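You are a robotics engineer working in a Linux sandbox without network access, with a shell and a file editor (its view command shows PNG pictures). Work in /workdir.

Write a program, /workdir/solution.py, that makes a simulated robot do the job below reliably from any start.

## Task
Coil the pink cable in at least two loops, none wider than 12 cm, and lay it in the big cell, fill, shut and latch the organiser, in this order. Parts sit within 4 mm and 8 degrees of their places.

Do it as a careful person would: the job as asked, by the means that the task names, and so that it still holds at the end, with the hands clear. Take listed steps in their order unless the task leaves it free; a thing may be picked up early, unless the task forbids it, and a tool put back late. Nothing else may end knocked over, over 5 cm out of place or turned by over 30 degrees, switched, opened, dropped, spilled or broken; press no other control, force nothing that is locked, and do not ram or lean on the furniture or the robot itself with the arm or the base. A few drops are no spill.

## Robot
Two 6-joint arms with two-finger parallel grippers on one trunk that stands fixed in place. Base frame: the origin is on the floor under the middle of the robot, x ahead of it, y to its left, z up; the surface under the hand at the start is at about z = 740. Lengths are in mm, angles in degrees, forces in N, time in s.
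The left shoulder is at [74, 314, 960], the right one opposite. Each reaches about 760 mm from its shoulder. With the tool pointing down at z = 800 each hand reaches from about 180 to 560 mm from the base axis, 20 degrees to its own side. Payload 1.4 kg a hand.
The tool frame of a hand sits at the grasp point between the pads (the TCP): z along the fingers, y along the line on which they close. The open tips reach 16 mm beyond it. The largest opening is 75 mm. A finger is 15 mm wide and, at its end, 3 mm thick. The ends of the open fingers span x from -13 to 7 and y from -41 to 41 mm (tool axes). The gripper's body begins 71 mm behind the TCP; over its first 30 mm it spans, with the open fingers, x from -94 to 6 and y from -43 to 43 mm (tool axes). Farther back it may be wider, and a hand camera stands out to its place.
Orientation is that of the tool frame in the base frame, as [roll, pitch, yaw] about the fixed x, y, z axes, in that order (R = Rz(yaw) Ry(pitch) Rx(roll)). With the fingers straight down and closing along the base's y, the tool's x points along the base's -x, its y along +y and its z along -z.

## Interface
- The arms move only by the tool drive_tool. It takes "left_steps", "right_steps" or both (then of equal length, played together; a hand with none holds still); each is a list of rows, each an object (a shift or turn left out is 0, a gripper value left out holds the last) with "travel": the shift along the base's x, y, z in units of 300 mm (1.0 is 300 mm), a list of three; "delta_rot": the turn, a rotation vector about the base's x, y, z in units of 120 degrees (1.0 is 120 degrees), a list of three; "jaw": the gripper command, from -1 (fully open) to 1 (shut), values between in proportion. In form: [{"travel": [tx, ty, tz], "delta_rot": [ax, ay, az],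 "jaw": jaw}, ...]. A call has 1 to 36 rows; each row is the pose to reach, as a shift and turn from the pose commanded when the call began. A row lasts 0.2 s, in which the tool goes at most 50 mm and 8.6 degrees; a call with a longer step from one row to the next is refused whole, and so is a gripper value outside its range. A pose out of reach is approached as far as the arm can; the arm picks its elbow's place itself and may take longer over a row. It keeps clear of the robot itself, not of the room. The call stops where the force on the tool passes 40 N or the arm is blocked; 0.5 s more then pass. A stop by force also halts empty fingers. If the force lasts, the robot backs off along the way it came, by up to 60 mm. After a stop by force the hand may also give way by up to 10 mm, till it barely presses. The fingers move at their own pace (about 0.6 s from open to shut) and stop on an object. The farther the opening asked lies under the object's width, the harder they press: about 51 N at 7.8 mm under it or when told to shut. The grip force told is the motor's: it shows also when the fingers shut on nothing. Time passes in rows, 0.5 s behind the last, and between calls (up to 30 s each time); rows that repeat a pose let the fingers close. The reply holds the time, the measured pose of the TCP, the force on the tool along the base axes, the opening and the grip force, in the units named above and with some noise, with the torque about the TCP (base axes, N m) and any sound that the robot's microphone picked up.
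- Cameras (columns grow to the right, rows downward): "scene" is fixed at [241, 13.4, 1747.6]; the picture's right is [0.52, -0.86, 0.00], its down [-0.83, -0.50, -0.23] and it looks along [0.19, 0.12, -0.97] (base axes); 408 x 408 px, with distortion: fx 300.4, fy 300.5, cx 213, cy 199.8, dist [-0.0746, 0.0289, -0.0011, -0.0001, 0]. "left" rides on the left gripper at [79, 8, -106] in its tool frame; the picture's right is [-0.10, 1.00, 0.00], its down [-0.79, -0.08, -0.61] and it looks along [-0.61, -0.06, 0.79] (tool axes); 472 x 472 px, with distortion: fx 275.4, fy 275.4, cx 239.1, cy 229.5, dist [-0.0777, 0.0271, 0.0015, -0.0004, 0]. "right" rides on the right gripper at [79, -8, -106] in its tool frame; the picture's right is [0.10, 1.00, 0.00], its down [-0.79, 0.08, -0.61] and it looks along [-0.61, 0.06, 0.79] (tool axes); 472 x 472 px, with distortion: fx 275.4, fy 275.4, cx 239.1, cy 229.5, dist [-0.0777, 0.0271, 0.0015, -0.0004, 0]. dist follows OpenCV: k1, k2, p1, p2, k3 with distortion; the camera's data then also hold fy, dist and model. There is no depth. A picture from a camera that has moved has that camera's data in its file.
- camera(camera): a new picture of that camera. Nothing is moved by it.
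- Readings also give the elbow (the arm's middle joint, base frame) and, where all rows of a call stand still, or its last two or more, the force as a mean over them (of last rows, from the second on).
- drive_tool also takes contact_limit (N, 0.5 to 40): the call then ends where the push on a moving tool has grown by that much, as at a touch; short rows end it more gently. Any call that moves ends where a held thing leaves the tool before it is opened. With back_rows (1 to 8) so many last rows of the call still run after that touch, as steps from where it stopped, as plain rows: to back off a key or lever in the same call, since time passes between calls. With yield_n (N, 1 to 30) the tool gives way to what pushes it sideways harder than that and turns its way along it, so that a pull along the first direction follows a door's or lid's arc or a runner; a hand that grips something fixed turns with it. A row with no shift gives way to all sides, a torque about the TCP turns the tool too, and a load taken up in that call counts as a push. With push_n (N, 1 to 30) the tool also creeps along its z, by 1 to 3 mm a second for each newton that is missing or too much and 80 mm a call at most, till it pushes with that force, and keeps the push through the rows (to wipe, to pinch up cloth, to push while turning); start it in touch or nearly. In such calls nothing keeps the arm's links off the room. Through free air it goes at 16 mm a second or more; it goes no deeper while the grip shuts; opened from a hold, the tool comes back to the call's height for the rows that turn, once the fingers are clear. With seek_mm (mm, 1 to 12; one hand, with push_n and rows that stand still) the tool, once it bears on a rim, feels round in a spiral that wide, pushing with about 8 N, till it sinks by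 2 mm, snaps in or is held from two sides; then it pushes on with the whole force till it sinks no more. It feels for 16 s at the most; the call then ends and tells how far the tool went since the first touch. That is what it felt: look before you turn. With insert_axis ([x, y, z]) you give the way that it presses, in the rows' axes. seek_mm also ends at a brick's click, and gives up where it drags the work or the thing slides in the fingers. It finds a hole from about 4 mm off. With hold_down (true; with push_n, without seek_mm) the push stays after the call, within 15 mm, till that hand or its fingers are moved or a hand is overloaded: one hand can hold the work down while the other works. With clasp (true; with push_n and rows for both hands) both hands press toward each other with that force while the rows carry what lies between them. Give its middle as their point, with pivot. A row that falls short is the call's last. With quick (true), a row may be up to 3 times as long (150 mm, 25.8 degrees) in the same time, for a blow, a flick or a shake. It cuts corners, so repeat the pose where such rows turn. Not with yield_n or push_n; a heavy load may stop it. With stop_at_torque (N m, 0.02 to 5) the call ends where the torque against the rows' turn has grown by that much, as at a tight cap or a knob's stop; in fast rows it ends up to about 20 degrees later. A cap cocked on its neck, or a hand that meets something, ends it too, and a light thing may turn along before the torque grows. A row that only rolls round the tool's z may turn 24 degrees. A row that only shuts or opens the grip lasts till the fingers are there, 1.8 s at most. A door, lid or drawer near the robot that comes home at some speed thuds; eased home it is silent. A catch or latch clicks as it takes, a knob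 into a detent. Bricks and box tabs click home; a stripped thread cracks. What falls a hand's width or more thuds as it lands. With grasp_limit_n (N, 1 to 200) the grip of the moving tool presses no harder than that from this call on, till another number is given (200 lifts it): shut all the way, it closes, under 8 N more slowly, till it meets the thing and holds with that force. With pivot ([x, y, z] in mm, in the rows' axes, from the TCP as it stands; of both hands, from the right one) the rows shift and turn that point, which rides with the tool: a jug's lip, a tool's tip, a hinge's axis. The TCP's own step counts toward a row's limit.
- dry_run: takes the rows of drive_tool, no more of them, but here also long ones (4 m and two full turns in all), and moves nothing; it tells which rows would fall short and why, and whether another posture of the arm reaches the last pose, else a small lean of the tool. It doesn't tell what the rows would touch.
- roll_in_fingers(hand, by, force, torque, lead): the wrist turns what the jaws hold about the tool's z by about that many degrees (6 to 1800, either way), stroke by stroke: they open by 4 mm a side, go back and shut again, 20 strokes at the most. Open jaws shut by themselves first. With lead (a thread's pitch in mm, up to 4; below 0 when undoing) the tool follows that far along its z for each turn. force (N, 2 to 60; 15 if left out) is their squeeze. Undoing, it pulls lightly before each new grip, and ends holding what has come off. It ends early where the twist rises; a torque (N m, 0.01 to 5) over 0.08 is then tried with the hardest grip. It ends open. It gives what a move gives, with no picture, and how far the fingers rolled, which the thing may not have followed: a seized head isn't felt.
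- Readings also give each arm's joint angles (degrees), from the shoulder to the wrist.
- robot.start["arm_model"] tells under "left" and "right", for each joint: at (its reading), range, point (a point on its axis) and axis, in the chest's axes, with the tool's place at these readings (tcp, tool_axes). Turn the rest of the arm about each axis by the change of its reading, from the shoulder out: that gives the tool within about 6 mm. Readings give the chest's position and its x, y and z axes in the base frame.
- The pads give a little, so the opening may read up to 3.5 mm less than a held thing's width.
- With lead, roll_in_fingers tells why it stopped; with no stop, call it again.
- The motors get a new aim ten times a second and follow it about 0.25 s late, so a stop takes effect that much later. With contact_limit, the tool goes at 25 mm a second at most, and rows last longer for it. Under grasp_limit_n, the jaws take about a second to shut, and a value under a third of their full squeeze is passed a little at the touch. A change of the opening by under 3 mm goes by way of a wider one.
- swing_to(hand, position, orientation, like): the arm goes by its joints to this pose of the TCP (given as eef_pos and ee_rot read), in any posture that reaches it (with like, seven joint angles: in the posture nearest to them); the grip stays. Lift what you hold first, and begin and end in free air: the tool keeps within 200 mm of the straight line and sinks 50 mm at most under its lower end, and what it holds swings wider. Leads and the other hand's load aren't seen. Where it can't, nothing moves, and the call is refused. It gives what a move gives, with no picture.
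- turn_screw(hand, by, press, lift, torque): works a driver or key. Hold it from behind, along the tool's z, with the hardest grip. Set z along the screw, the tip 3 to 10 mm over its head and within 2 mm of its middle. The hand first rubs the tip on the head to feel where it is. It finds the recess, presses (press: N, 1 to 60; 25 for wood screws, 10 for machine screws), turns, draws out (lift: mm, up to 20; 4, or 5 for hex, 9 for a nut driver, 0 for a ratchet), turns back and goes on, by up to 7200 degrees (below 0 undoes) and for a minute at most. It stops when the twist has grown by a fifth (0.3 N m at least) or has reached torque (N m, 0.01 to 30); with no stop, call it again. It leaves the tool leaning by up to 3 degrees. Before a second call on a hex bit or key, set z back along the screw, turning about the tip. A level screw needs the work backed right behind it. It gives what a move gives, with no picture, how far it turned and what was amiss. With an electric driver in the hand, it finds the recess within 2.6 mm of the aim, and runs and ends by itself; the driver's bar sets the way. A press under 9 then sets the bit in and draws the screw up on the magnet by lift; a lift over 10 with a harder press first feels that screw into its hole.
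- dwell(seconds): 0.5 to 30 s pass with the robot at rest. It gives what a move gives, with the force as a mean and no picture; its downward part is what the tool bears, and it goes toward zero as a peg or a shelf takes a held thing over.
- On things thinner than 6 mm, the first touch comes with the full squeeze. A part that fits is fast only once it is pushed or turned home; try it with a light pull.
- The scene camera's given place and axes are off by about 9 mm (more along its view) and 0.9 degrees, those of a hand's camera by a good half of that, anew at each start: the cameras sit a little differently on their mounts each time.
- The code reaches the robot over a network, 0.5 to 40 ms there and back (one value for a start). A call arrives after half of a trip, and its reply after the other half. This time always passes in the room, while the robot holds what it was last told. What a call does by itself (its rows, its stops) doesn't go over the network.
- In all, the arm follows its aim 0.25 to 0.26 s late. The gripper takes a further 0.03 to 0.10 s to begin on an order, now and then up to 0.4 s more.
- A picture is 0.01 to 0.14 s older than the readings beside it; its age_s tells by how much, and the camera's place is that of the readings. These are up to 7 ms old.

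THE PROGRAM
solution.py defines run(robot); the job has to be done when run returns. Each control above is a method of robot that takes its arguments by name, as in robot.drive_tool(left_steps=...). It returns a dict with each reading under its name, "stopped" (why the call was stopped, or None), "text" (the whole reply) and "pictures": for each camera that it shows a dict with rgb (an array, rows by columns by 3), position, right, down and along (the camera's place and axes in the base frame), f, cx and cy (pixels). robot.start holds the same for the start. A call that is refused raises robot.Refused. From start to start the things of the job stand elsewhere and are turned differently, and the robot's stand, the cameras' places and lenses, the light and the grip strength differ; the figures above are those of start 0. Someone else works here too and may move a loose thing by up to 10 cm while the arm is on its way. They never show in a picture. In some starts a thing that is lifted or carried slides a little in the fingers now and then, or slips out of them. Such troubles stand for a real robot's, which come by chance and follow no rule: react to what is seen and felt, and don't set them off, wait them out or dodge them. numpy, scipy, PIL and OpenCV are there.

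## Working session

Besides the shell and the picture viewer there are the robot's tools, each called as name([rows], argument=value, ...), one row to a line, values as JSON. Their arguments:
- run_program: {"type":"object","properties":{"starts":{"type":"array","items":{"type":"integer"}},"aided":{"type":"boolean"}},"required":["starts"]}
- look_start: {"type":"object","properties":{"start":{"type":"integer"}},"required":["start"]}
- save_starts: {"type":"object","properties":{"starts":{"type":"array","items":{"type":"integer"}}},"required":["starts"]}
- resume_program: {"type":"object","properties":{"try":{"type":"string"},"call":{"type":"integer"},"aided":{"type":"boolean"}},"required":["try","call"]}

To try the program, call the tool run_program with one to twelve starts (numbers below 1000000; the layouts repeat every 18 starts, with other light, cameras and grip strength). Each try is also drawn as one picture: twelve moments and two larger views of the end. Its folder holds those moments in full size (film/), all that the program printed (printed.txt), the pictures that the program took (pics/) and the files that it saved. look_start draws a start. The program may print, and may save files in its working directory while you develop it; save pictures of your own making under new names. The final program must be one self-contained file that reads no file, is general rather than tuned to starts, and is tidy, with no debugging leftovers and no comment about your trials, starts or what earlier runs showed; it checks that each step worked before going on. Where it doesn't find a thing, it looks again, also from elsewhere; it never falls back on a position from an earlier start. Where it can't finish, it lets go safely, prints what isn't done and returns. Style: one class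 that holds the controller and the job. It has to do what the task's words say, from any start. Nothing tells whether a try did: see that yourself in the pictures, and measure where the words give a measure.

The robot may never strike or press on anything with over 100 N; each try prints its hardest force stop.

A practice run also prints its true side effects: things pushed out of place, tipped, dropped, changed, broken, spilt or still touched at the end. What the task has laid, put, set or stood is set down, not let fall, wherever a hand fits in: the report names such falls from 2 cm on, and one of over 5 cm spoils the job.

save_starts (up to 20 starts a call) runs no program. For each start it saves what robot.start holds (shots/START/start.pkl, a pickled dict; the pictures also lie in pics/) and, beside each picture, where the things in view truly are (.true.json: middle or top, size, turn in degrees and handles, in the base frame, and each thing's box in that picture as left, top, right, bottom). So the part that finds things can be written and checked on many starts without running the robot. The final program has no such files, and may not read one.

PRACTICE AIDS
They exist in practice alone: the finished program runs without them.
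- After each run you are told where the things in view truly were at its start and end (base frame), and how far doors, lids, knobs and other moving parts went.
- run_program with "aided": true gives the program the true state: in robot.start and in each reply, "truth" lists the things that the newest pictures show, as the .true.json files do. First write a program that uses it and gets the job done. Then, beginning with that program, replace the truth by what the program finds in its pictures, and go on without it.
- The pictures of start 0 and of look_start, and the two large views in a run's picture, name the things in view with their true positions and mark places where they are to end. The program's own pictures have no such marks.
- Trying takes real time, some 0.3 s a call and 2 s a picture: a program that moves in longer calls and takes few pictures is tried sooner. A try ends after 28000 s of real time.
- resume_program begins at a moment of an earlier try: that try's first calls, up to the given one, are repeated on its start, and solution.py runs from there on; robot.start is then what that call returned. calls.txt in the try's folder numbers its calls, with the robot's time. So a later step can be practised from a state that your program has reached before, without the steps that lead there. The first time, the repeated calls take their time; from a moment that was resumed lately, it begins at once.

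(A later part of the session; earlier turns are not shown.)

View /workdir/v/a.png

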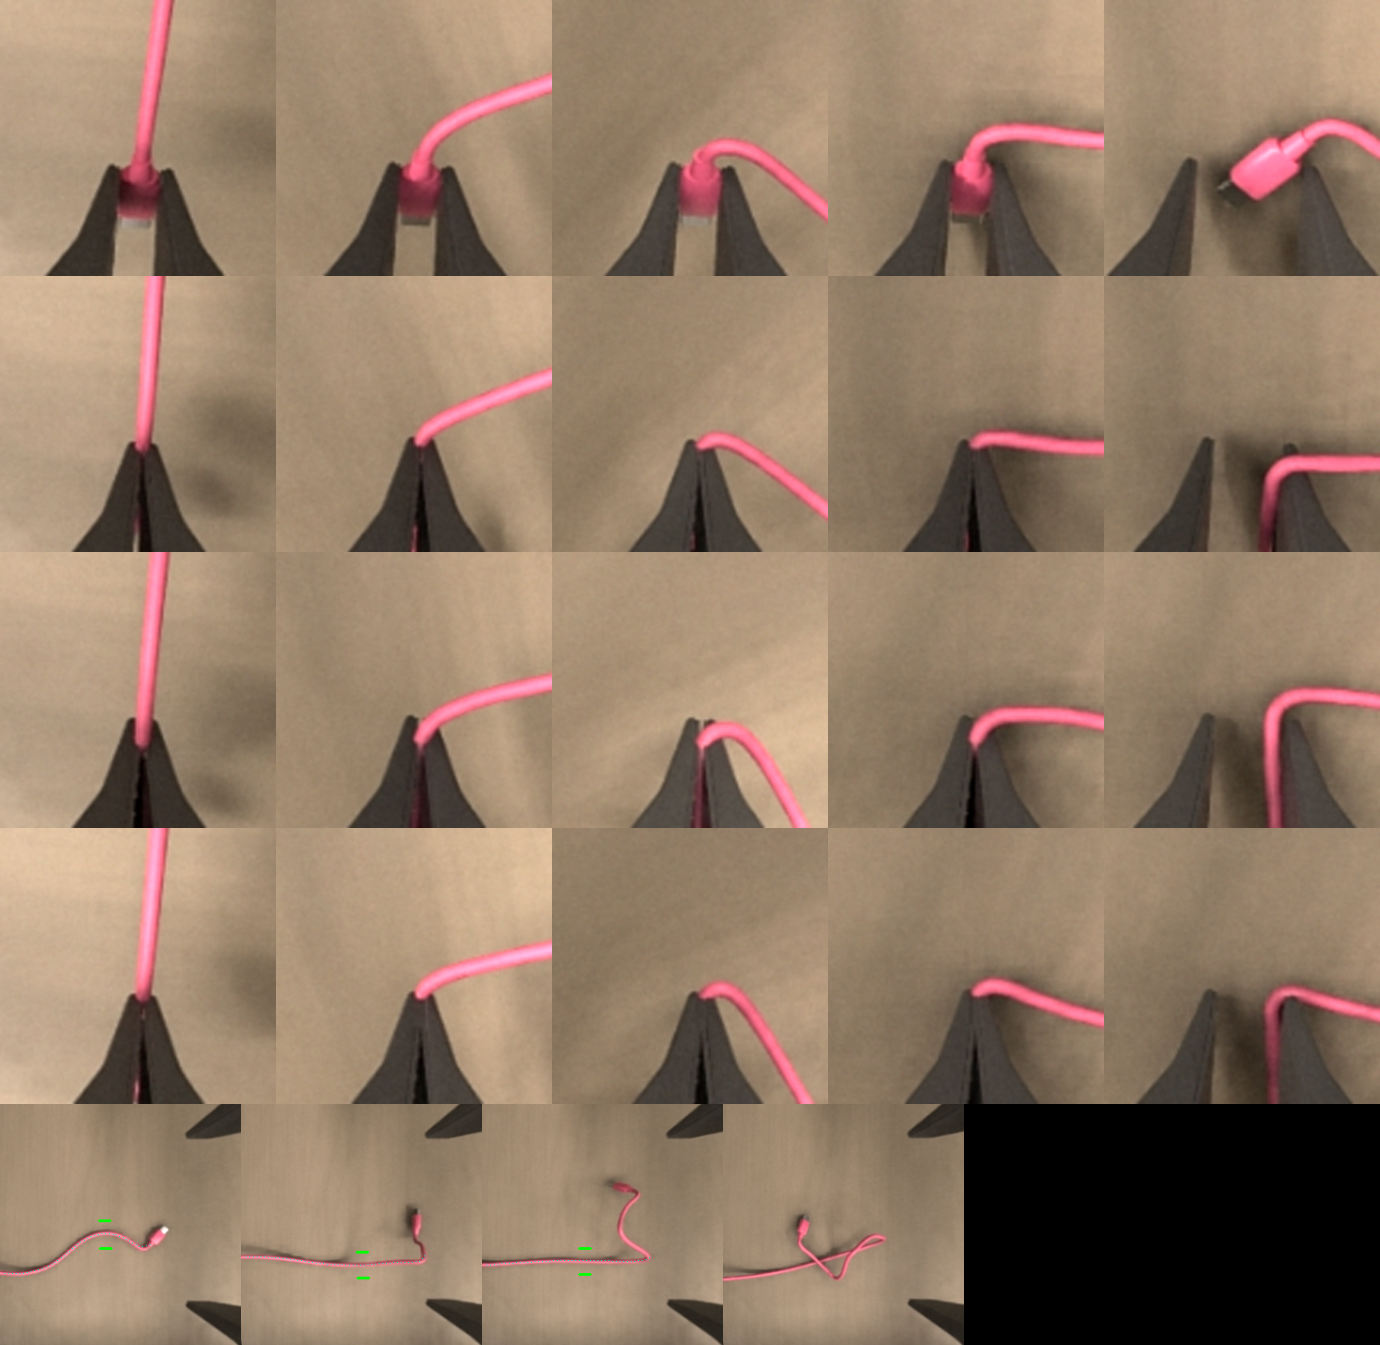

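```bash
cd /workdir; ls dev; wc -l dev/*.py
```

```text
base.py
cal1.py
cal2.py
cam.py
ctrace.py
hook.py
job.py
kin.py
mk.sh
mont.py
off.py
org.py
plan.py
rod.py
sum.sh
t_dry.py
t_grip.py
t_roll.py
t_see.py
tiles.sh
   56 dev/base.py
   19 dev/cal1.py
   23 dev/cal2.py
   17 dev/cam.py
   15 dev/ctrace.py
   12 dev/hook.py
  713 dev/job.py
   29 dev/kin.py
    9 dev/mont.py
   26 dev/off.py
   71 dev/org.py
   36 dev/plan.py
  100 dev/rod.py
   15 dev/t_dry.py
   23 dev/t_grip.py
   32 dev/t_roll.py
   18 dev/t_see.py
 1214 total
```

```bash
cd /workdir; cat dev/job.py
```

```text
"""Coil the pink cable, pack the cable organiser, shut it and latch it."""
from itertools import product

import cv2
import numpy as np
from scipy import ndimage as ndi
from scipy.spatial.transform import Rotation

HANDS = ('left', 'right')
SIDE = {'left': 1, 'right': -1}
JOINTS = [0, 1, 3, 4, 5, 6]         # the joints that move, among the seven readings
TABLE = 740.0
RIM = 767.0                         # top of the organiser's walls
TIP = 16.0                          # the fingertips reach this far beyond the TCP
CAMERA = np.array([79.0, 0.0, -106.0])
HINGE = 66.0                        # behind the middle of the big cell
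LID_OPEN = 188.4
PAD = np.array([0.0, 0.0, 13.0])    # where the fingertips pinch, in the tool frame
TAUT = 786.0                        # height of the taut cable, clear of the organiser


def turn(axis, degrees):
    """Rotation matrix about 'x', 'y', 'z' or a unit vector."""
    axis = np.eye(3)['xyz'.index(axis)] if isinstance(axis, str) else np.asarray(axis, float)
    x, y, z = axis
    cross = np.array([[0, -z, y], [z, 0, -x], [-y, x, 0]])
    angle = np.radians(degrees)
    return np.eye(3) + np.sin(angle) * cross + (1 - np.cos(angle)) * cross @ cross


def spin(vector):
    """Rotation matrix of a rotation vector in degrees."""
    return Rotation.from_rotvec(vector, degrees=True).as_matrix()


def twist(matrix):
    """Rotation vector, in degrees, of a rotation matrix."""
    return Rotation.from_matrix(matrix).as_rotvec(degrees=True)


def facing(yaw, lean=0.0, roll=0.0):
    """Tool axes with the fingers down, the camera behind them as seen along yaw, and the tips leaning ahead."""
    return turn('z', yaw) @ turn('y', -lean) @ turn('x', roll) @ np.diag([-1.0, 1.0, -1.0])


def heading(degrees):
    return np.array([np.cos(np.radians(degrees)), np.sin(np.radians(degrees))])


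def bearing(vector):
    return np.degrees(np.arctan2(vector[1], vector[0]))


def wrap(degrees):
    return (degrees + 180.0) % 360.0 - 180.0


def lid_point(along, depth, angle=LID_OPEN):
    """(back, height) of a point of the lid, `along` from the hinge and `depth` outside its rim."""
    c, s = heading(angle)
    return HINGE - along * c + depth * s, RIM + along * s + depth * c


def organiser_lines():
    """Bright lines of the open organiser as (left, back, height) from the middle of the big cell."""
    def frame(right, left, near, far):
        near, far = np.array(near, float), np.array(far, float)
        trim = 4 * (far - near) / np.linalg.norm(far - near)
        return [((right + 4, *near), (left - 4, *near)), ((right + 4, *far), (left - 4, *far)),
                ((right, *(near + trim)), (right, *(far - trim))), ((left, *(near + trim)), (left, *(far - trim)))]
    lines = frame(-67, 133.5, (-63, RIM), (63, RIM))
    lines += [((66.9, -61, 766.2), (66.9, 61, 766.2)), ((69, 0, 766.2), (131.5, 0, 766.2))]
    lines += frame(-54.9, 121.6, (-50.6, 741.2), (50.6, 741.2))
    lines += frame(-67, 133.2, lid_point(2.2, 0.9), lid_point(127.4, 0.9))
    lines += frame(-54.9, 121.6, lid_point(12.5, 7), lid_point(116.5, 7))
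    return np.array(lines, float)


LINES = organiser_lines()
RIM_LINES, BODY_LINES = 6, 10       # how many of the lines belong to the rim, and to the body


class Job:
    """The controller of the two arms and the job that they do."""

    class Failed(Exception):
        """A step could not be finished."""

    def __init__(self, robot):
        self.robot = robot
        self.reply = robot.start
        chest = np.array(robot.start['chest position'], float)
        self.arm = {}
        for hand in HANDS:
            model = robot.start['arm_model'][hand]
            axes = np.array(model['axis'], float)[JOINTS]
            self.arm[hand] = dict(
                at=np.array(model['at'], float)[JOINTS], range=np.array(model['range'], float)[JOINTS],
                points=np.array(model['point'], float)[JOINTS] + chest,
                axes=axes / np.linalg.norm(axes, axis=1)[:, None], tcp=np.array(model['tcp'], float) + chest,
                tool=Rotation.from_matrix(np.array(model['tool_axes'], float).T).as_matrix())
        self.error = {hand: np.zeros(12) for hand in HANDS}     # joint offsets; camera shift and turn on its mount
        self.command = {hand: self.reading(hand) for hand in HANDS}
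        self.target = dict(self.command)
        self.level = {hand: 0.0 for hand in HANDS}              # how much higher than reckoned the tips touch
        self.bench = None                                       # where the pink cable is coiled
        self.box = None                                         # x, y of the big cell and the heading of its back

    # ---------------------------------------------------------------- kinematics

    def chain(self, hand, angles):
        """Tool pose at these joint angles, with a point on each joint's axis and that axis."""
        arm = self.arm[hand]
        rot, shift, points, axes = np.eye(3), np.zeros(3), [], []
        for point, axis, change in zip(arm['points'], arm['axes'], angles - arm['at']):
            points.append(rot @ point + shift)
            axes.append(rot @ axis)
            step = turn(axis, change)
            shift = rot @ (point - step @ point) + shift
            rot = rot @ step
        return rot @ arm['tcp'] + shift, rot @ arm['tool'], np.array(points), np.array(axes)

    def solve(self, hand, pos, rot, margin=2.0):
        """Joint readings that truly put the tool at this pose, or None."""
        arm, offset = self.arm[hand], self.error[hand][:6]
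        low, high = arm['range'][:, 0] + margin, arm['range'][:, 1] - margin
        base = bearing(pos[:2] - arm['points'][0, :2]) * arm['axes'][0, 2]
        wrist = wrap(bearing(-rot[:2, 0]) - base * arm['axes'][0, 2]) * np.sign(arm['axes'][5, 2])
        angles = np.clip([base, 25, 95, 55, 90, wrist], low, high)
        for _ in range(50):
            p, r, points, axes = self.chain(hand, angles + offset)
            miss = np.r_[pos - p, np.radians(twist(rot @ r.T)) * 150]
            size = np.linalg.norm(miss)
            if size < 0.1:
                return angles
            jac = np.vstack([np.cross(axes, p - points).T, axes.T * 150])
            step = np.linalg.solve(jac.T @ jac + 25 * np.eye(6), jac.T @ miss * min(1, 100 / size))
            angles = np.clip(angles + np.degrees(step), low, high)
        return None

    def reachable(self, hand, pos, rot, margin=4.0):
        """Whether the arm reaches this pose with the hand clear of the robot's platform."""
        parts = pos + np.array([CAMERA, CAMERA + [15, 0, -20], [-94, 43, -85], [-94, -43, -85], [0, 43, -85],
                                [0, -43, -85], [-120, 0, -150]]) @ rot.T
        if np.any((parts[:, 0] < 188) & (parts[:, 2] < 915)):
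            return False
        return self.solve(hand, np.asarray(pos, float), rot, margin) is not None

    def angles(self, hand):
        return np.array(self.reply[hand + '_joint angles'], float)[JOINTS]

    def reading(self, hand):
        return (np.array(self.reply[hand + '_eef_pos'], float),
                Rotation.from_euler('xyz', self.reply[hand + '_ee_rot'], degrees=True).as_matrix())

    def corrected(self, hand, angles, pos, rot):
        """Where something on the hand truly is that is read at this pose."""
        p0, r0, _, _ = self.chain(hand, angles)
        p1, r1, _, _ = self.chain(hand, angles + self.error[hand][:6])
        fix = r1 @ r0.T
        return p1 + fix @ (pos - p0), fix @ rot

    def pose(self, hand):
        return self.corrected(hand, self.angles(hand), *self.reading(hand))

    def opening(self, hand):
        return self.reply[hand + '_grip_width']

    # ---------------------------------------------------------------- motion

    def swivel(self, hand, angles):
        """How far the first and the last joint together turn a hand about the vertical."""
        signs = np.sign(self.arm[hand]['axes'][:, 2])
        return angles[0] * signs[0] + angles[5] * signs[5]

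    def path(self, hand, pos, rot):
        """Length, turn and course of the commanded pose on the straight way to a true pose."""
        angles = self.solve(hand, pos, rot, 0.5)
        if angles is None:
            raise self.Failed(f'the {hand} hand cannot reach {np.round(pos)}')
        p0, r0 = self.command[hand]
        p1, r1, _, _ = self.chain(hand, angles)
        total = r1 @ r0.T
        yaw = bearing([total[0, 0] + total[1, 1], total[1, 0] - total[0, 1]])
        wanted = self.swivel(hand, angles) - self.swivel(hand, self.angles(hand))
        yaw = wanted + wrap(yaw - wanted)       # the way round that the wrist's range allows
        tilt = twist(turn('z', -yaw) @ total)
        return (np.linalg.norm(p1 - p0), np.hypot(abs(yaw) + abs(tilt[2]), np.linalg.norm(tilt[:2])),
                lambda share: (p0 + (p1 - p0) * share, turn('z', yaw * share) @ spin(tilt * share) @ r0))

    def drive(self, goals, step=45.0, angle=8.3, jaw=None, hold=0, **options):
        """Take the hands along straight lines to true poses {hand: (position, axes)}; False if they fell short."""
        goals = {hand: (np.array(pos, float), rot) for hand, (pos, rot) in goals.items()}
        paths = {hand: self.path(hand, *goal) for hand, goal in goals.items()}
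        self.target.update(goals)
        count = int(np.ceil(max(max(length / step, swing / angle, 1) for length, swing, _ in paths.values())))
        shares = np.r_[np.arange(1, count + 1), np.full(hold, count)] / count
        for part in np.array_split(shares, (len(shares) + 19) // 20):
            rows = {}
            for hand, (_, _, course) in paths.items():
                p0, r0 = self.command[hand]
                steps = [dict(travel=list((p - p0) / 300), delta_rot=list(twist(r @ r0.T) / 120))
                         for p, r in map(course, part)]
                if jaw is not None:
                    steps[0]['jaw'] = float(np.clip(1 - jaw / 37.5, -1, 1))
                rows[hand + '_steps'], self.command[hand] = steps, course(part[-1])
            self.reply = self.robot.drive_tool(**rows, **options)
            behind = max(np.linalg.norm(self.reading(hand)[0] - self.command[hand][0]) for hand in paths)
            if self.reply['stopped'] or 'out of reach' in self.reply['text'] or behind > 35:
                self.note('short:', round(behind), [l for l in self.reply['text'].split('\n') if not l.startswith(('left_', 'right_', 'chest', 't:'))])
                for hand in paths:
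                    self.command[hand], self.target[hand] = self.reading(hand), self.pose(hand)
                return False
        return True

    def move(self, hand, pos=None, rot=None, **options):
        pos = self.target[hand][0] if pos is None else pos
        rot = self.target[hand][1] if rot is None else rot
        return self.drive({hand: (pos, rot)}, **options)

    def grip(self, hand, width, hold=0, **options):
        """Open to this width; 0 shuts the fingers with their full squeeze."""
        return self.move(hand, jaw=width, hold=hold, **options)

    def park(self, hand):
        """Take a hand up and out to its own side."""
        pos, rot = self.pose(hand)
        if pos[2] < 880:
            self.rise(hand, 890)
        self.move(hand, [280, 440 * SIDE[hand], 950], facing(10 * SIDE[hand]))

    def rise(self, hand, height):
        """Go straight up, as near to this height as the arm reaches."""
        pos, rot = self.target[hand]
        for z in np.arange(height, pos[2], -15.0):
            if self.solve(hand, np.r_[pos[:2], z], rot) is not None:
                return self.move(hand, np.r_[pos[:2], z])
        return False

    def tip(self, hand):
        pos, rot = self.pose(hand)
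        return pos + rot @ PAD

    def tilted(self, hand, point, yaw, tilt):
        """Tool axes for this yaw with the fingers pointing outward from the arm's first axis by tilt."""
        return turn(np.r_[heading(self.radial(hand, point) - 90), 0], tilt) @ facing(yaw)

    def resting(self, hand, point, rot, width, surface):
        """Place of the TCP with the pads round a point and the lowest corner of the fingers on a surface."""
        low = TIP * -rot[2, 2] + 6 * abs(rot[2, 0]) + width / 2 * abs(rot[2, 1])
        return np.r_[np.asarray(point)[:2] - (rot @ PAD)[:2], surface + low + self.level[hand]]

    def stance(self, hand, point, yaw, surface=TABLE, clear=60.0):
        """The most upright tool axes, near this yaw, that reach a point and keep the wrist off what stands behind."""
        for lean, aside in sorted(product((0, 10, 20, 30, 38, 46), (0, -12, 12, -24, 24, -36, 36)),
                                  key=lambda option: option[0] + 1.5 * abs(option[1])):
            outward = np.sign(np.cos(np.radians(yaw + aside - self.radial(hand, point))))
            rot = facing(yaw + aside, lean * outward)
            pos = self.resting(hand, point, rot, 0, surface)
            front = (pos + np.array([[-130, 0, -130], [-94, 43, -71], [-94, -43, -71], CAMERA]) @ rot.T)[:, 0].max()
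            if front < max(570, point[0] + 45) and all(self.reachable(hand, pos + [0, 0, up], rot) for up in (-8, clear)):
                return rot
        return None

    def pinch(self, hand, point, rot, width, surface=TABLE):
        """Set the open fingertips lightly on the surface round a point and shut them; gives the opening."""
        pos = self.resting(hand, point, rot, width, surface)
        self.move(hand, pos + [0, 0, 45], rot, jaw=width)
        self.move(hand, pos + [0, 0, 9], step=20)
        lag = np.clip(self.pose(hand)[0] - self.target[hand][0], -8, 8)
        for deeper in (4, 8, 12):
            self.move(hand, pos - lag - [0, 0, deeper], step=5, hold=1)
            above = self.pose(hand)[0][2] - pos[2]
            if above + deeper > 2.0:
                break
        self.note('pinch', hand, np.round(point), width, 'lag', lag, 'err', self.pose(hand)[0] - pos, deeper, self.reply[hand + '_ft_force'])
        self.level[hand] += np.clip(above, -4, 1)
        self.move(hand, pos - lag + [0, 0, min(above, 1) - 2], jaw=0, hold=3)
        return self.opening(hand)

    def note(self, *words):
        print(round(self.reply['t'], 1), *words, file=open('log.txt', 'a'))

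    # ---------------------------------------------------------------- pictures

    def picture(self, hand):
        """A picture of a hand's camera with the joint readings that go with it."""
        self.reply = {**self.reply, **self.robot.camera(camera=hand)}
        shot = self.reply['pictures'][hand]
        rgb = np.asarray(shot['rgb'], np.float32)
        return dict(hand=hand, rgb=rgb, angles=self.angles(hand), tool=self.reading(hand),
                    focal=np.array([shot['f'], shot['fy']]), middle=np.array([shot['cx'], shot['cy']]),
                    dist=np.array(shot['dist'], float), pos=np.array(shot['position'], float),
                    rot=np.array([shot['right'], shot['down'], shot['along']], float).T,
                    bright=np.log(cv2.GaussianBlur(0.6 * rgb[..., 2] + 0.4 * rgb[..., 1], (0, 0), 0.7) + 25))
< truncated lines 296-453 >
...)
                    jac[:, 12 * HANDS.index(view['hand']):][:, :12], jac[:, 24:] = arm, box
                    weighted = jac.T * 0.25 / (1 + (miss / (scale * reach / 2)) ** 2)
                    normal, pull = normal + weighted @ jac, pull + weighted @ miss
                    view['fit'] = int((np.abs(miss) < 1).sum())
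                for k, (some, seen) in enumerate(zip(own, tips)):
                    (miss, jac), mount = self.tip_terms(some[0], seen), slice(12 * k + 6, 12 * k + 12)
                    if abs(miss[1] - miss[3]) < 5:
                        normal[mount, mount] += 10 * jac.T @ jac
                        pull[mount] += 10 * jac.T @ miss
                step = np.linalg.solve(normal, pull)
                self.error = {hand: self.error[hand] + step[12 * k:12 * k + 12] for k, hand in enumerate(HANDS)}
                self.box = self.box + step[24:]

    def survey(self):
        """Find the organiser and calibrate both arms on it."""
        for hand in sorted(HANDS, key=lambda h: -SIDE[h] * self.pose(h)[0][1]):
            self.park(hand)
        views, box = [], None
        for hand in HANDS:
            side = SIDE[hand]
            for point in ((340, 70), (340, -60), (340, 200), (450, 50)) if box is None else ():
                view = self.look(hand, point, lean=10, height=960)
                score, found = self.spot_box(view) if view else (0, None)
                if score > 20:
                    box = found
                    break
            if box is None:
                self.park(hand)
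                continue
            middle = self.placed([30, 25, TABLE], box)
            for swing, lean, roll, height in ((70, 0, 0, 930), (45, 20, 0, 940), (20, 0, 18, 890), (0, 0, 0, 870),
                                              (-10, 25, 0, 900), (-45, 0, -12, 910), (-70, 0, 0, 930)):
                view = self.look(hand, middle, yaw=self.radial(hand, middle) + side * swing, lean=lean,
                                 roll=side * roll, height=height)
                if view:
                    score, view['box'] = self.spot_box(view, box[:2], 60, box[2] + np.arange(-14, 15, 2.0))
                    view['score'] = round(score)
                    if score > 14:
                        views.append(view)
            self.park(hand)
        if any(sum(view['hand'] == hand for view in views) < 3 for hand in HANDS):
            raise self.Failed('the organiser was not found')
        self.calibrate(views)
        self.target = {hand: self.pose(hand) for hand in HANDS}
        self.note('box', self.box, [(view['score'], view['fit']) for view in views], *self.error.values())
        return views

    # ---------------------------------------------------------------- the pink cable

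    @staticmethod
    def pink(view):
        r, g, b = view['rgb'].transpose(2, 0, 1)
        return 3 * (r + 0.5 * b - 1.5 * g) / (r + g + b + 30)

    def pink_map(self, view, centre, half, height=TABLE + 3):
        """How pink the table is round a place, one cell a millimetre; not a number where the view misses it."""
        return self.overhead(view, self.pink(view), np.asarray(centre, float), half, height, fill=np.nan)

    def plugs(self, view, centre, half):
        """The pink plugs in a view, widest first, as (middle of the body, heading that it points to, width)."""
        top = self.pink_map(view, centre, half, TABLE + 5)
        mask = np.nan_to_num(top) > max(0.3, 0.55 * np.percentile(top[top > 0.3], 90) if np.any(top > 0.3) else 1)
        depth = ndi.distance_transform_edt(mask)
        labels, count = ndi.label(ndi.gaussian_filter(depth, 1.0) > 3.7)
        cells, found = np.argwhere(mask), []
        for label in range(1, count + 1):
            core = np.argwhere(labels == label)
            middle = np.average(core, 0, depth[labels == label] ** 2)
            offsets = cells - middle
            reach = np.linalg.norm(offsets, axis=1)
            neck = offsets[(reach > 15) & (reach < 21)]
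            width = 2 * depth[labels == label].max() - 1
            unseen = np.isnan(top[tuple(slice(max(int(c) - 18, 0), int(c) + 19) for c in middle)]).any()
            if len(neck) > 3 and not unseen and np.linalg.norm(neck.mean(0)) > 13 and width < 24:
                found.append((np.asarray(centre)[:2] + middle - half, bearing(-neck.mean(0)), width))
        return sorted(found, key=lambda plug: -plug[2])

    def find_plug(self, hand, places, wanted):
        """Look at one place after another till a plug is seen that passes a test."""
        for place in places:
            view = self.look(hand, place, yaw=0.6 * self.radial(hand, place), lean=10, height=950)
            for plug in self.plugs(view, place, 220) if view else ():
                if wanted(plug):
                    return plug
        return None

    def take_plug(self, hand, plug, flip=0.0, surface=TABLE):
        """Grip a plug by its body, after a closer look; gives the heading of the plug relative to the hand."""
        point, pointing, width = plug
        rot = self.stance(hand, point, pointing + flip, surface)
        if rot is None:
            return False
        view = self.look(hand, point, yaw=bearing(-rot[:2, 0]), height=870)
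        near = [seen for seen in (self.plugs(view, point, 130) if view else []) if abs(seen[2] - width) < 3.5]
        self.note('plug', hand, plug, near)
        if not near:
            return False
        point, pointing, _ = min(near, key=lambda seen: np.linalg.norm(seen[0] - point))
        rot = self.stance(hand, point, pointing + flip, surface)
        if rot is None:
            return False
        if surface > TABLE:
            self.move(hand, self.resting(hand, point, rot, 40, RIM + 40), rot)
        held = 8 < self.pinch(hand, point, rot, 40, surface) < 18
        self.note('held', self.opening(hand))
        if not held:
            self.grip(hand, 40)
        self.move(hand, self.target[hand][0] + [0, 0, 60])
        return held and self.opening(hand) > 4

    def hand_over(self):
        """The right hand lays the wide plug in the big cell and the left takes it from there."""
        places = [(470, -200), (480, -360), (480, -60), (560, -200), (350, -250), (350, -420)]
        plug = self.find_plug('right', places, lambda plug: plug[2] > 14.5)
        if plug is None or not self.take_plug('right', plug):
            return False
        pointing = 95 - 0.2 * self.box[1]
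        spot = self.box[:2] + 12 * heading(pointing)
        for tilt in (0, 10, 20, 30, 40):
            rot = self.tilted('right', spot, pointing, tilt)
            pos = self.resting('right', spot, rot, 32, TABLE + 8)
            if self.reachable('right', pos + [0, 0, 70], rot):
                break
        self.move('right', [min(self.target['right'][0][0], 420), self.target['right'][0][1], 840])
        self.move('right', pos + [0, 0, 70], rot)
        self.move('right', pos, step=25)
        self.grip('right', 32)
        self.move('right', pos + [0, 0, 70])
        self.park('right')
        plug = self.find_plug('left', [spot], lambda plug: np.linalg.norm(plug[0] - spot) < 70)
        return plug is not None and self.take_plug('left', plug, 180, TABLE + 2)

    def anchor(self, length, height=TAUT):
        """Pose of the left hand that holds the end of the cable this far from the bench."""
        point = np.r_[self.bench + [0, length], height]
        reach = np.linalg.norm(point[:2] - self.arm['left']['points'][0, :2])
        rot = self.tilted('left', point, self.radial('left', point) - 105, np.clip((reach - 390) / 3.5, 0, 52))
        return point - rot @ PAD, rot

    def winder(self, yaw, height=TAUT):
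        """Pose of the right hand over the bench."""
        return np.r_[self.bench, height + PAD[2] + self.level['right']], facing(yaw)

    def span(self):
        return np.linalg.norm(self.tip('left') - self.tip('right'))

    def tighten(self, length, height=TAUT):
        """Draw the cable taut between the hands; gives its length there and the span asked for, or None."""
        for extra in (18, 28, 40):
            self.drive({'left': self.anchor(length + extra, height), 'right': self.winder(-90, height)}, step=35, hold=1)
            span = self.span()
            self.note('taut', round(length), extra, round(span), self.reply['left_ft_force'], self.reply['right_ft_force'], self.opening('right'))
            if length + extra - span > 11:
                return span, length + extra
        return None

    def bend(self, length, angle, back):
        """Turn the right hand against the taut cable, which leaves a corner in it, and lay it down slack."""
        taut = self.tighten(length)
        if taut is None:
            return None
        length, asked = taut
        self.drive({'left': self.anchor(asked - 8), 'right': self.winder(angle - 90)}, angle=14, quick=True)
        self.note('turned', round(self.span()), self.reply['left_ft_force'], self.reply['right_ft_force'], self.opening('right'))
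        self.snap()
        self.drive({'left': self.anchor(length - 25), 'right': self.winder(angle - 90 - back, TABLE + 5)})
        self.grip('right', min(self.opening('right') + 16, 75))
        self.move('right', self.target['right'][0] + [0, 0, 45])
        return length

    @staticmethod
    def standing(top, last):
        """Cells, 2 mm apart, of the strand that enters a map at the left and runs as far as its first corner."""
        score = ndi.gaussian_filter(np.clip(np.nan_to_num(top), 0, 0.9), 0.8)
        for column in range(score.shape[1] - 6, 0, -4):
            if score[:, column].max() > 0.5 and not np.isnan(top[score[:, column].argmax(), column + 5]):
                break
        rows = np.flatnonzero(score[:, column] > 0.5)
        if not len(rows):
            return np.zeros((0, 2))
        cell, course, cells = np.array([rows[0] + 1.0, column]), -90.0, []
        ahead = np.arange(2, 13, 2.0)
        while cell[1] > last and len(cells) < 150:
            swings = np.arange(-60, 61, 3.0) if not cells else np.arange(-30, 31, 3.0)
            rays = cell[:, None, None] + heading(course + swings)[:, :, None] * ahead
            fit = ndi.map_coordinates(score, rays, order=1).mean(1)
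            best = (fit - (0.001 if not cells else 0.003) * np.abs(swings)).argmax()
            if fit[best] < 0.4:
                break
            cells.append((*cell, course + swings[best]))
            course += swings[best]
            cell = cell + 2 * heading(course)
            if len(cells) > 10 and abs(course - cells[-8][2]) > 50:
                break
        cells = np.array(cells)[:, :2] if cells else np.zeros((0, 2))
        return np.vstack([cells, cell + np.outer([0, 2, 4], heading(course))])

    @staticmethod
    def bundle(top, strand, side, gather):
        """A grip about a side's length from the strand's corner that takes in the turns running along it there.

        Gives its middle, yaw and opening, and how far it is from the corner."""
        top = np.clip(np.nan_to_num(top), 0, 0.9)
        mask = top > 0.45
        room = ndi.distance_transform_edt(~mask)
        slope = ndi.gaussian_filter(top, 1.0, (1, 0)) + 1j * ndi.gaussian_filter(top, 1.0, (0, 1))
        run = np.degrees(np.angle(ndi.gaussian_filter(-slope ** 2, 2.5))) / 2
        across, along, best = np.arange(-60, 71), np.arange(-9, 10), (-np.inf, None, None, None, None)
        low, high = np.meshgrid(np.arange(0, 53), np.arange(68, len(across)), indexing='ij')
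        for steps in range(int(side - 24) // 2, min(int(side + 10) // 2, len(strand) - 7), 2):
            cell = strand[-1 - steps]
            for aside in (0, -12, 12):
                yaw = bearing(strand[-1 - steps + 6] - strand[-1 - steps - 6]) + aside
                grid = (cell[:, None, None] + heading(yaw + 90)[:, None, None] * across[:, None]
                        + heading(yaw)[:, None, None] * along)
                pink, way, clear = (ndi.map_coordinates(layer, grid, order=0) for layer in (mask * 1.0, run, room))
                fits = np.interp(np.abs(wrap(2 * (way - yaw))) / 2, (22, 42), (1, 0)) * (np.abs(across) < gather)[:, None]
                good, bad = (np.r_[0, np.cumsum((pink * share).sum(1))] / 85 for share in (fits, 1 - fits))
                clear = np.interp(clear[:, 3:-3].min(1), (0, 3, 6, 12), (-4, -1.5, 0, 0.3))
                score = (np.interp(good[high] - good[low], (0, 1, 2, 4), (0, 1, 2.2, 3.2)) - 3 * (bad[high] - bad[low])
                         + clear[low] + clear[high] - 0.006 * (high - low)
                         - 0.04 * abs(2 * steps - side) - 0.01 * abs(aside) - 99 * (high - low > 77))
                a, b = np.unravel_index(score.argmax(), score.shape)
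                if score[a, b] > best[0]:
                    middle = cell + heading(yaw + 90) * (across[low[a, b]] + across[high[a, b]]) / 2
                    best = score[a, b], middle, yaw, high[a, b] - low[a, b] - 3, 2 * steps
        return best[1:]

    def look_at_coil(self, length):
        if length > 340:
            return self.look('right', self.bench + [25, 100], yaw=-90, height=930)
        return self.look('right', self.bench + [25, 35], yaw=-10, height=920)

    def regrip(self, length, side, gather):
        """Pinch the cable about a side's length on from the last corner; gives that length, or None."""
        view = self.look_at_coil(length)
        centre, half = self.bench + [20, 70], 130
        top = self.pink_map(view, centre, half)
        strand = self.standing(top, half - 70 - 15)
        cell, yaw, width, side = self.bundle(top, strand, side, gather)
        self.show(view, centre, half, strand, cell, yaw, width)
        if cell is None:
            return None
        held = self.pinch('right', cell + centre - half, facing(np.clip(yaw, -112, -30)), width)
        self.note('held', held, 'side', side)
        return side

    def snap(self):
        pass

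    def show(self, view, centre, half, strand=(), cell=None, yaw=0, width=0):
        im = np.uint8(np.clip(self.overhead(view, view['rgb'][..., ::-1].copy(), centre, half, TABLE + 3) * 1.3, 0, 255))
        for p in strand[::2]: cv2.circle(im, (int(p[1]), int(p[0])), 0, (255, 255, 0), -1)
        for sg in (-1, 1) if cell is not None else ():
            a, b = (cell + sg * (width + 3) / 2 * heading(yaw + 90) + k * heading(yaw) for k in (-6, 6))
            cv2.line(im, (int(a[1]), int(a[0])), (int(b[1]), int(b[0])), (0, 255, 0), 2)
        self.kept = getattr(self, 'kept', []) + [self.pink_map(view, centre, half).astype(np.float16)]; np.save('maps.npy', np.array(self.kept))
        self.tiles = getattr(self, 'tiles', []) + [cv2.resize(im[::-1, ::-1], (241, 241))]
        tiles = self.tiles + [np.zeros_like(self.tiles[0])] * (-len(self.tiles) % 7)
        cv2.imwrite('tiles.png', np.vstack([np.hstack(tiles[k:k + 7]) for k in range(0, len(tiles), 7)]))
```

```bash
cd /workdir; cat dev/t_roll.py dev/hook.py dev/mk.sh dev/tiles.sh dev/sum.sh dev/off.py dev/t_see.py
```

```text
def test(s, robot):
    views = s.survey()
    pickle.dump(dict(views=views, error=s.error, box=s.box, start={k: v for k, v in robot.start.items() if k != 'pictures'}), open('cal.pkl', 'wb'))
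    for k in range(2):
        if s.hand_over(): break
        s.park('left'); s.park('right')
    else: return s.note('no hand over')
    s.bench = np.array([np.clip(s.box[0] + 10, 320, 370), -330])
    s.move('left', *s.anchor(s.box[1] + 330 + 130, 880))
    places = [(450, -240), (480, -380), (450, -100), (350, -300)]
    for k in range(2):
        plug = s.find_plug('right', places, lambda plug: True)
        if plug and s.take_plug('right', plug): break
    else: return s.note('no small')
    s.drive({'left': s.anchor(700, 900), 'right': s.winder(-90, 900)})
    s.drive({'left': s.anchor(895, 900), 'right': s.winder(-90, 900)})
    pickle.dump(dict(error=s.error, box=s.box, level=s.level, bench=s.bench), open('state.pkl', 'wb')); s.note('BOTH')
    X = [t for t in robot.start['truth'] if t['name'] == 'big cell'][0]['top'][0]
    want, a0, a1, gather = {363: (74, 130, 140, 36), 382: (74, 130, 145, 8), 332: (60, 112, 122, 36), 289: (60, 112, 130, 8), 299: (74, 130, 140, 36)}.get(X, (66, 120, 130, 36))
    s.note('variant', want, a0, a1, gather)
    length = s.bend(900, 130, 45)
    for k in range(18):
        left = length - 100
        side = 52 if k == 0 else left / max(round(left / want), 1) if left < 300 else want
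        side = s.regrip(length, side, gather)
        new = side and s.bend(length - side, a0 if k < 4 else a1, 45 if k < 4 else 35)
        if not new:
            s.drive({'left': s.anchor(length - 25), 'right': s.winder(-90, 745)}); s.grip('right', 40); s.rise('right', 800)
        length = new or length
        if length < 130: break
    s.show(s.look_at_coil(length), s.bench + [20, 70], 130)


import pickle, traceback
def run(robot):
    np.set_printoptions(precision=1, suppress=True, linewidth=200, legacy='1.25')
    if 'RESUME' in globals():
        now = robot.start; robot.start = pickle.load(open(f'/workdir/runs/{RESUME}/cal.pkl', 'rb'))['start']; s = Job(robot)
        s.__dict__.update(pickle.load(open(f'/workdir/runs/{RESUME}/{globals().get("STATE", "state")}.pkl', 'rb'))); s.reply = {**s.reply, **now}
        s.command = {h: s.reading(h) for h in HANDS}; s.target = {h: s.pose(h) for h in HANDS}
    else: s = Job(robot)
    try: test(s, robot)
    except Exception: s.note(traceback.format_exc()[-900:]); print('EXC')
cd /workdir; cat dev/job.py dev/$1.py dev/hook.py > solution.py; python -m py_compile solution.py
cd /workdir; python - "$@" <<'P'
import cv2,numpy as np,glob,sys
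I=[cv2.imread(f) for f in sorted(glob.glob(f'runs/{sys.argv[1]}_start*/{sys.argv[2] if len(sys.argv)>2 else "tiles"}.png'))]
print(sorted(glob.glob(f'runs/{sys.argv[1]}_start*/tiles.png')))
cv2.imwrite('v/a.png',np.vstack([np.vstack([i,np.full((4,i.shape[1],3),255,np.uint8)]) for i in I]))
P
cd /workdir; for d in runs/$1_start*; do echo "== $d"; grep -v "pinch\|plug\|turned\|box" $d/log.txt | cut -c1-160 | awk '/taut/{printf "T%s=%s ",$3+$4,$5; next} /held/{printf "|h%s s%s ",$3,$5; next} {print}'; echo; done
import pickle, sys, numpy as np, cv2, json, glob
sys.path.insert(0,'/workdir/dev')
from job import *
np.set_printoptions(precision=1, suppress=True, linewidth=200, legacy='1.25')
class R: pass
def load(run, name='cal.pkl'):
    d=pickle.load(open(f'/workdir/runs/{run}/{name}','rb')); r=R(); r.start=d['start']; s=Job(r); s.error=d['error']; s.box=d['box']
    s.note=lambda *w: print(*w)
    return s,d
def overlay(s,v,k=2):
    im=cv2.resize(np.uint8(np.clip(v['rgb'][...,::-1]*1.3,0,255)),None,fx=k,fy=k,interpolation=cv2.INTER_CUBIC)
    for a,b in LINES:
        for p in s.project(v,s.placed(np.linspace(a,b,14))): cv2.circle(im,tuple(np.int32((p+.5)*k*16-8)),20,(0,0,255),-1,cv2.LINE_AA,4)
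    return im
def sheet(ims,cols,path):
    ims=list(ims)
    while len(ims)%cols: ims.append(np.zeros_like(ims[0]))
    cv2.imwrite(path,np.vstack([np.hstack(ims[r:r+cols]) for r in range(0,len(ims),cols)]))
def startview(st,h):
    shot=st['pictures'][h]; rgb=np.asarray(shot['rgb'],np.float32)
    return dict(hand=h,rgb=rgb,dist=np.array(shot['dist'],float),focal=np.array([shot['f'],shot['fy']]),middle=np.array([shot['cx'],shot['cy']]),pos=np.array(shot['position'],float),rot=np.array([shot['right'],shot['down'],shot['along']],float).T,angles=np.array(st[h+'_joint angles'])[JOINTS],bright=np.log(cv2.GaussianBlur(0.6 * rgb[..., 2] + 0.4 * rgb[..., 1], (0, 0), 0.7) + 25))
def shot(k):
    st=pickle.load(open(f'/workdir/shots/{k}/start.pkl','rb')); r=R(); r.start=st; T={}
    for f in glob.glob(f'/workdir/shots/{k}/pics/*.true.json'):
        for t in json.load(open(f))['things']: T[t['name']]=t
    return Job(r),st,T

RESUME = '021_start4'
def test(s, robot):
    ims = []
    def snap():
        v = s.picture('right'); x, y = np.int32(s.tip_pixels(v).mean(0))
        ims.append(cv2.resize(np.uint8(np.clip(v['rgb'][y-70:y+50, x-60:x+60, ::-1] * 1.5, 0, 255)), None, fx=2.3, fy=2.3, interpolation=cv2.INTER_CUBIC))
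        t = ims + [ims[0] * 0] * (-len(ims) % 5); cv2.imwrite('see.png', np.vstack([np.hstack(t[k:k+5]) for k in range(0, len(t), 5)]))
    length = 900
    for k, angle in enumerate((130, 130, 150, 150)):
        if k: length -= s.regrip(length, (0, 52, 70, 70)[k], 8) + 8
        length, asked = s.tighten(length); snap()
        s.drive({'left': s.anchor(asked - 4), 'right': s.winder(angle / 2 - 90)}); snap()
        s.drive({'left': s.anchor(asked - 8), 'right': s.winder(angle - 90)}); snap()
        s.drive({'left': s.anchor(length - 25), 'right': s.winder(angle - 135, TABLE + 5)}); snap()
        s.grip('right', s.opening('right') + 16); snap()
        s.move('right', s.target['right'][0] + [0, 0, 45])
    s.show(s.look_at_coil(length), s.bench + [20, 70], 130)
```

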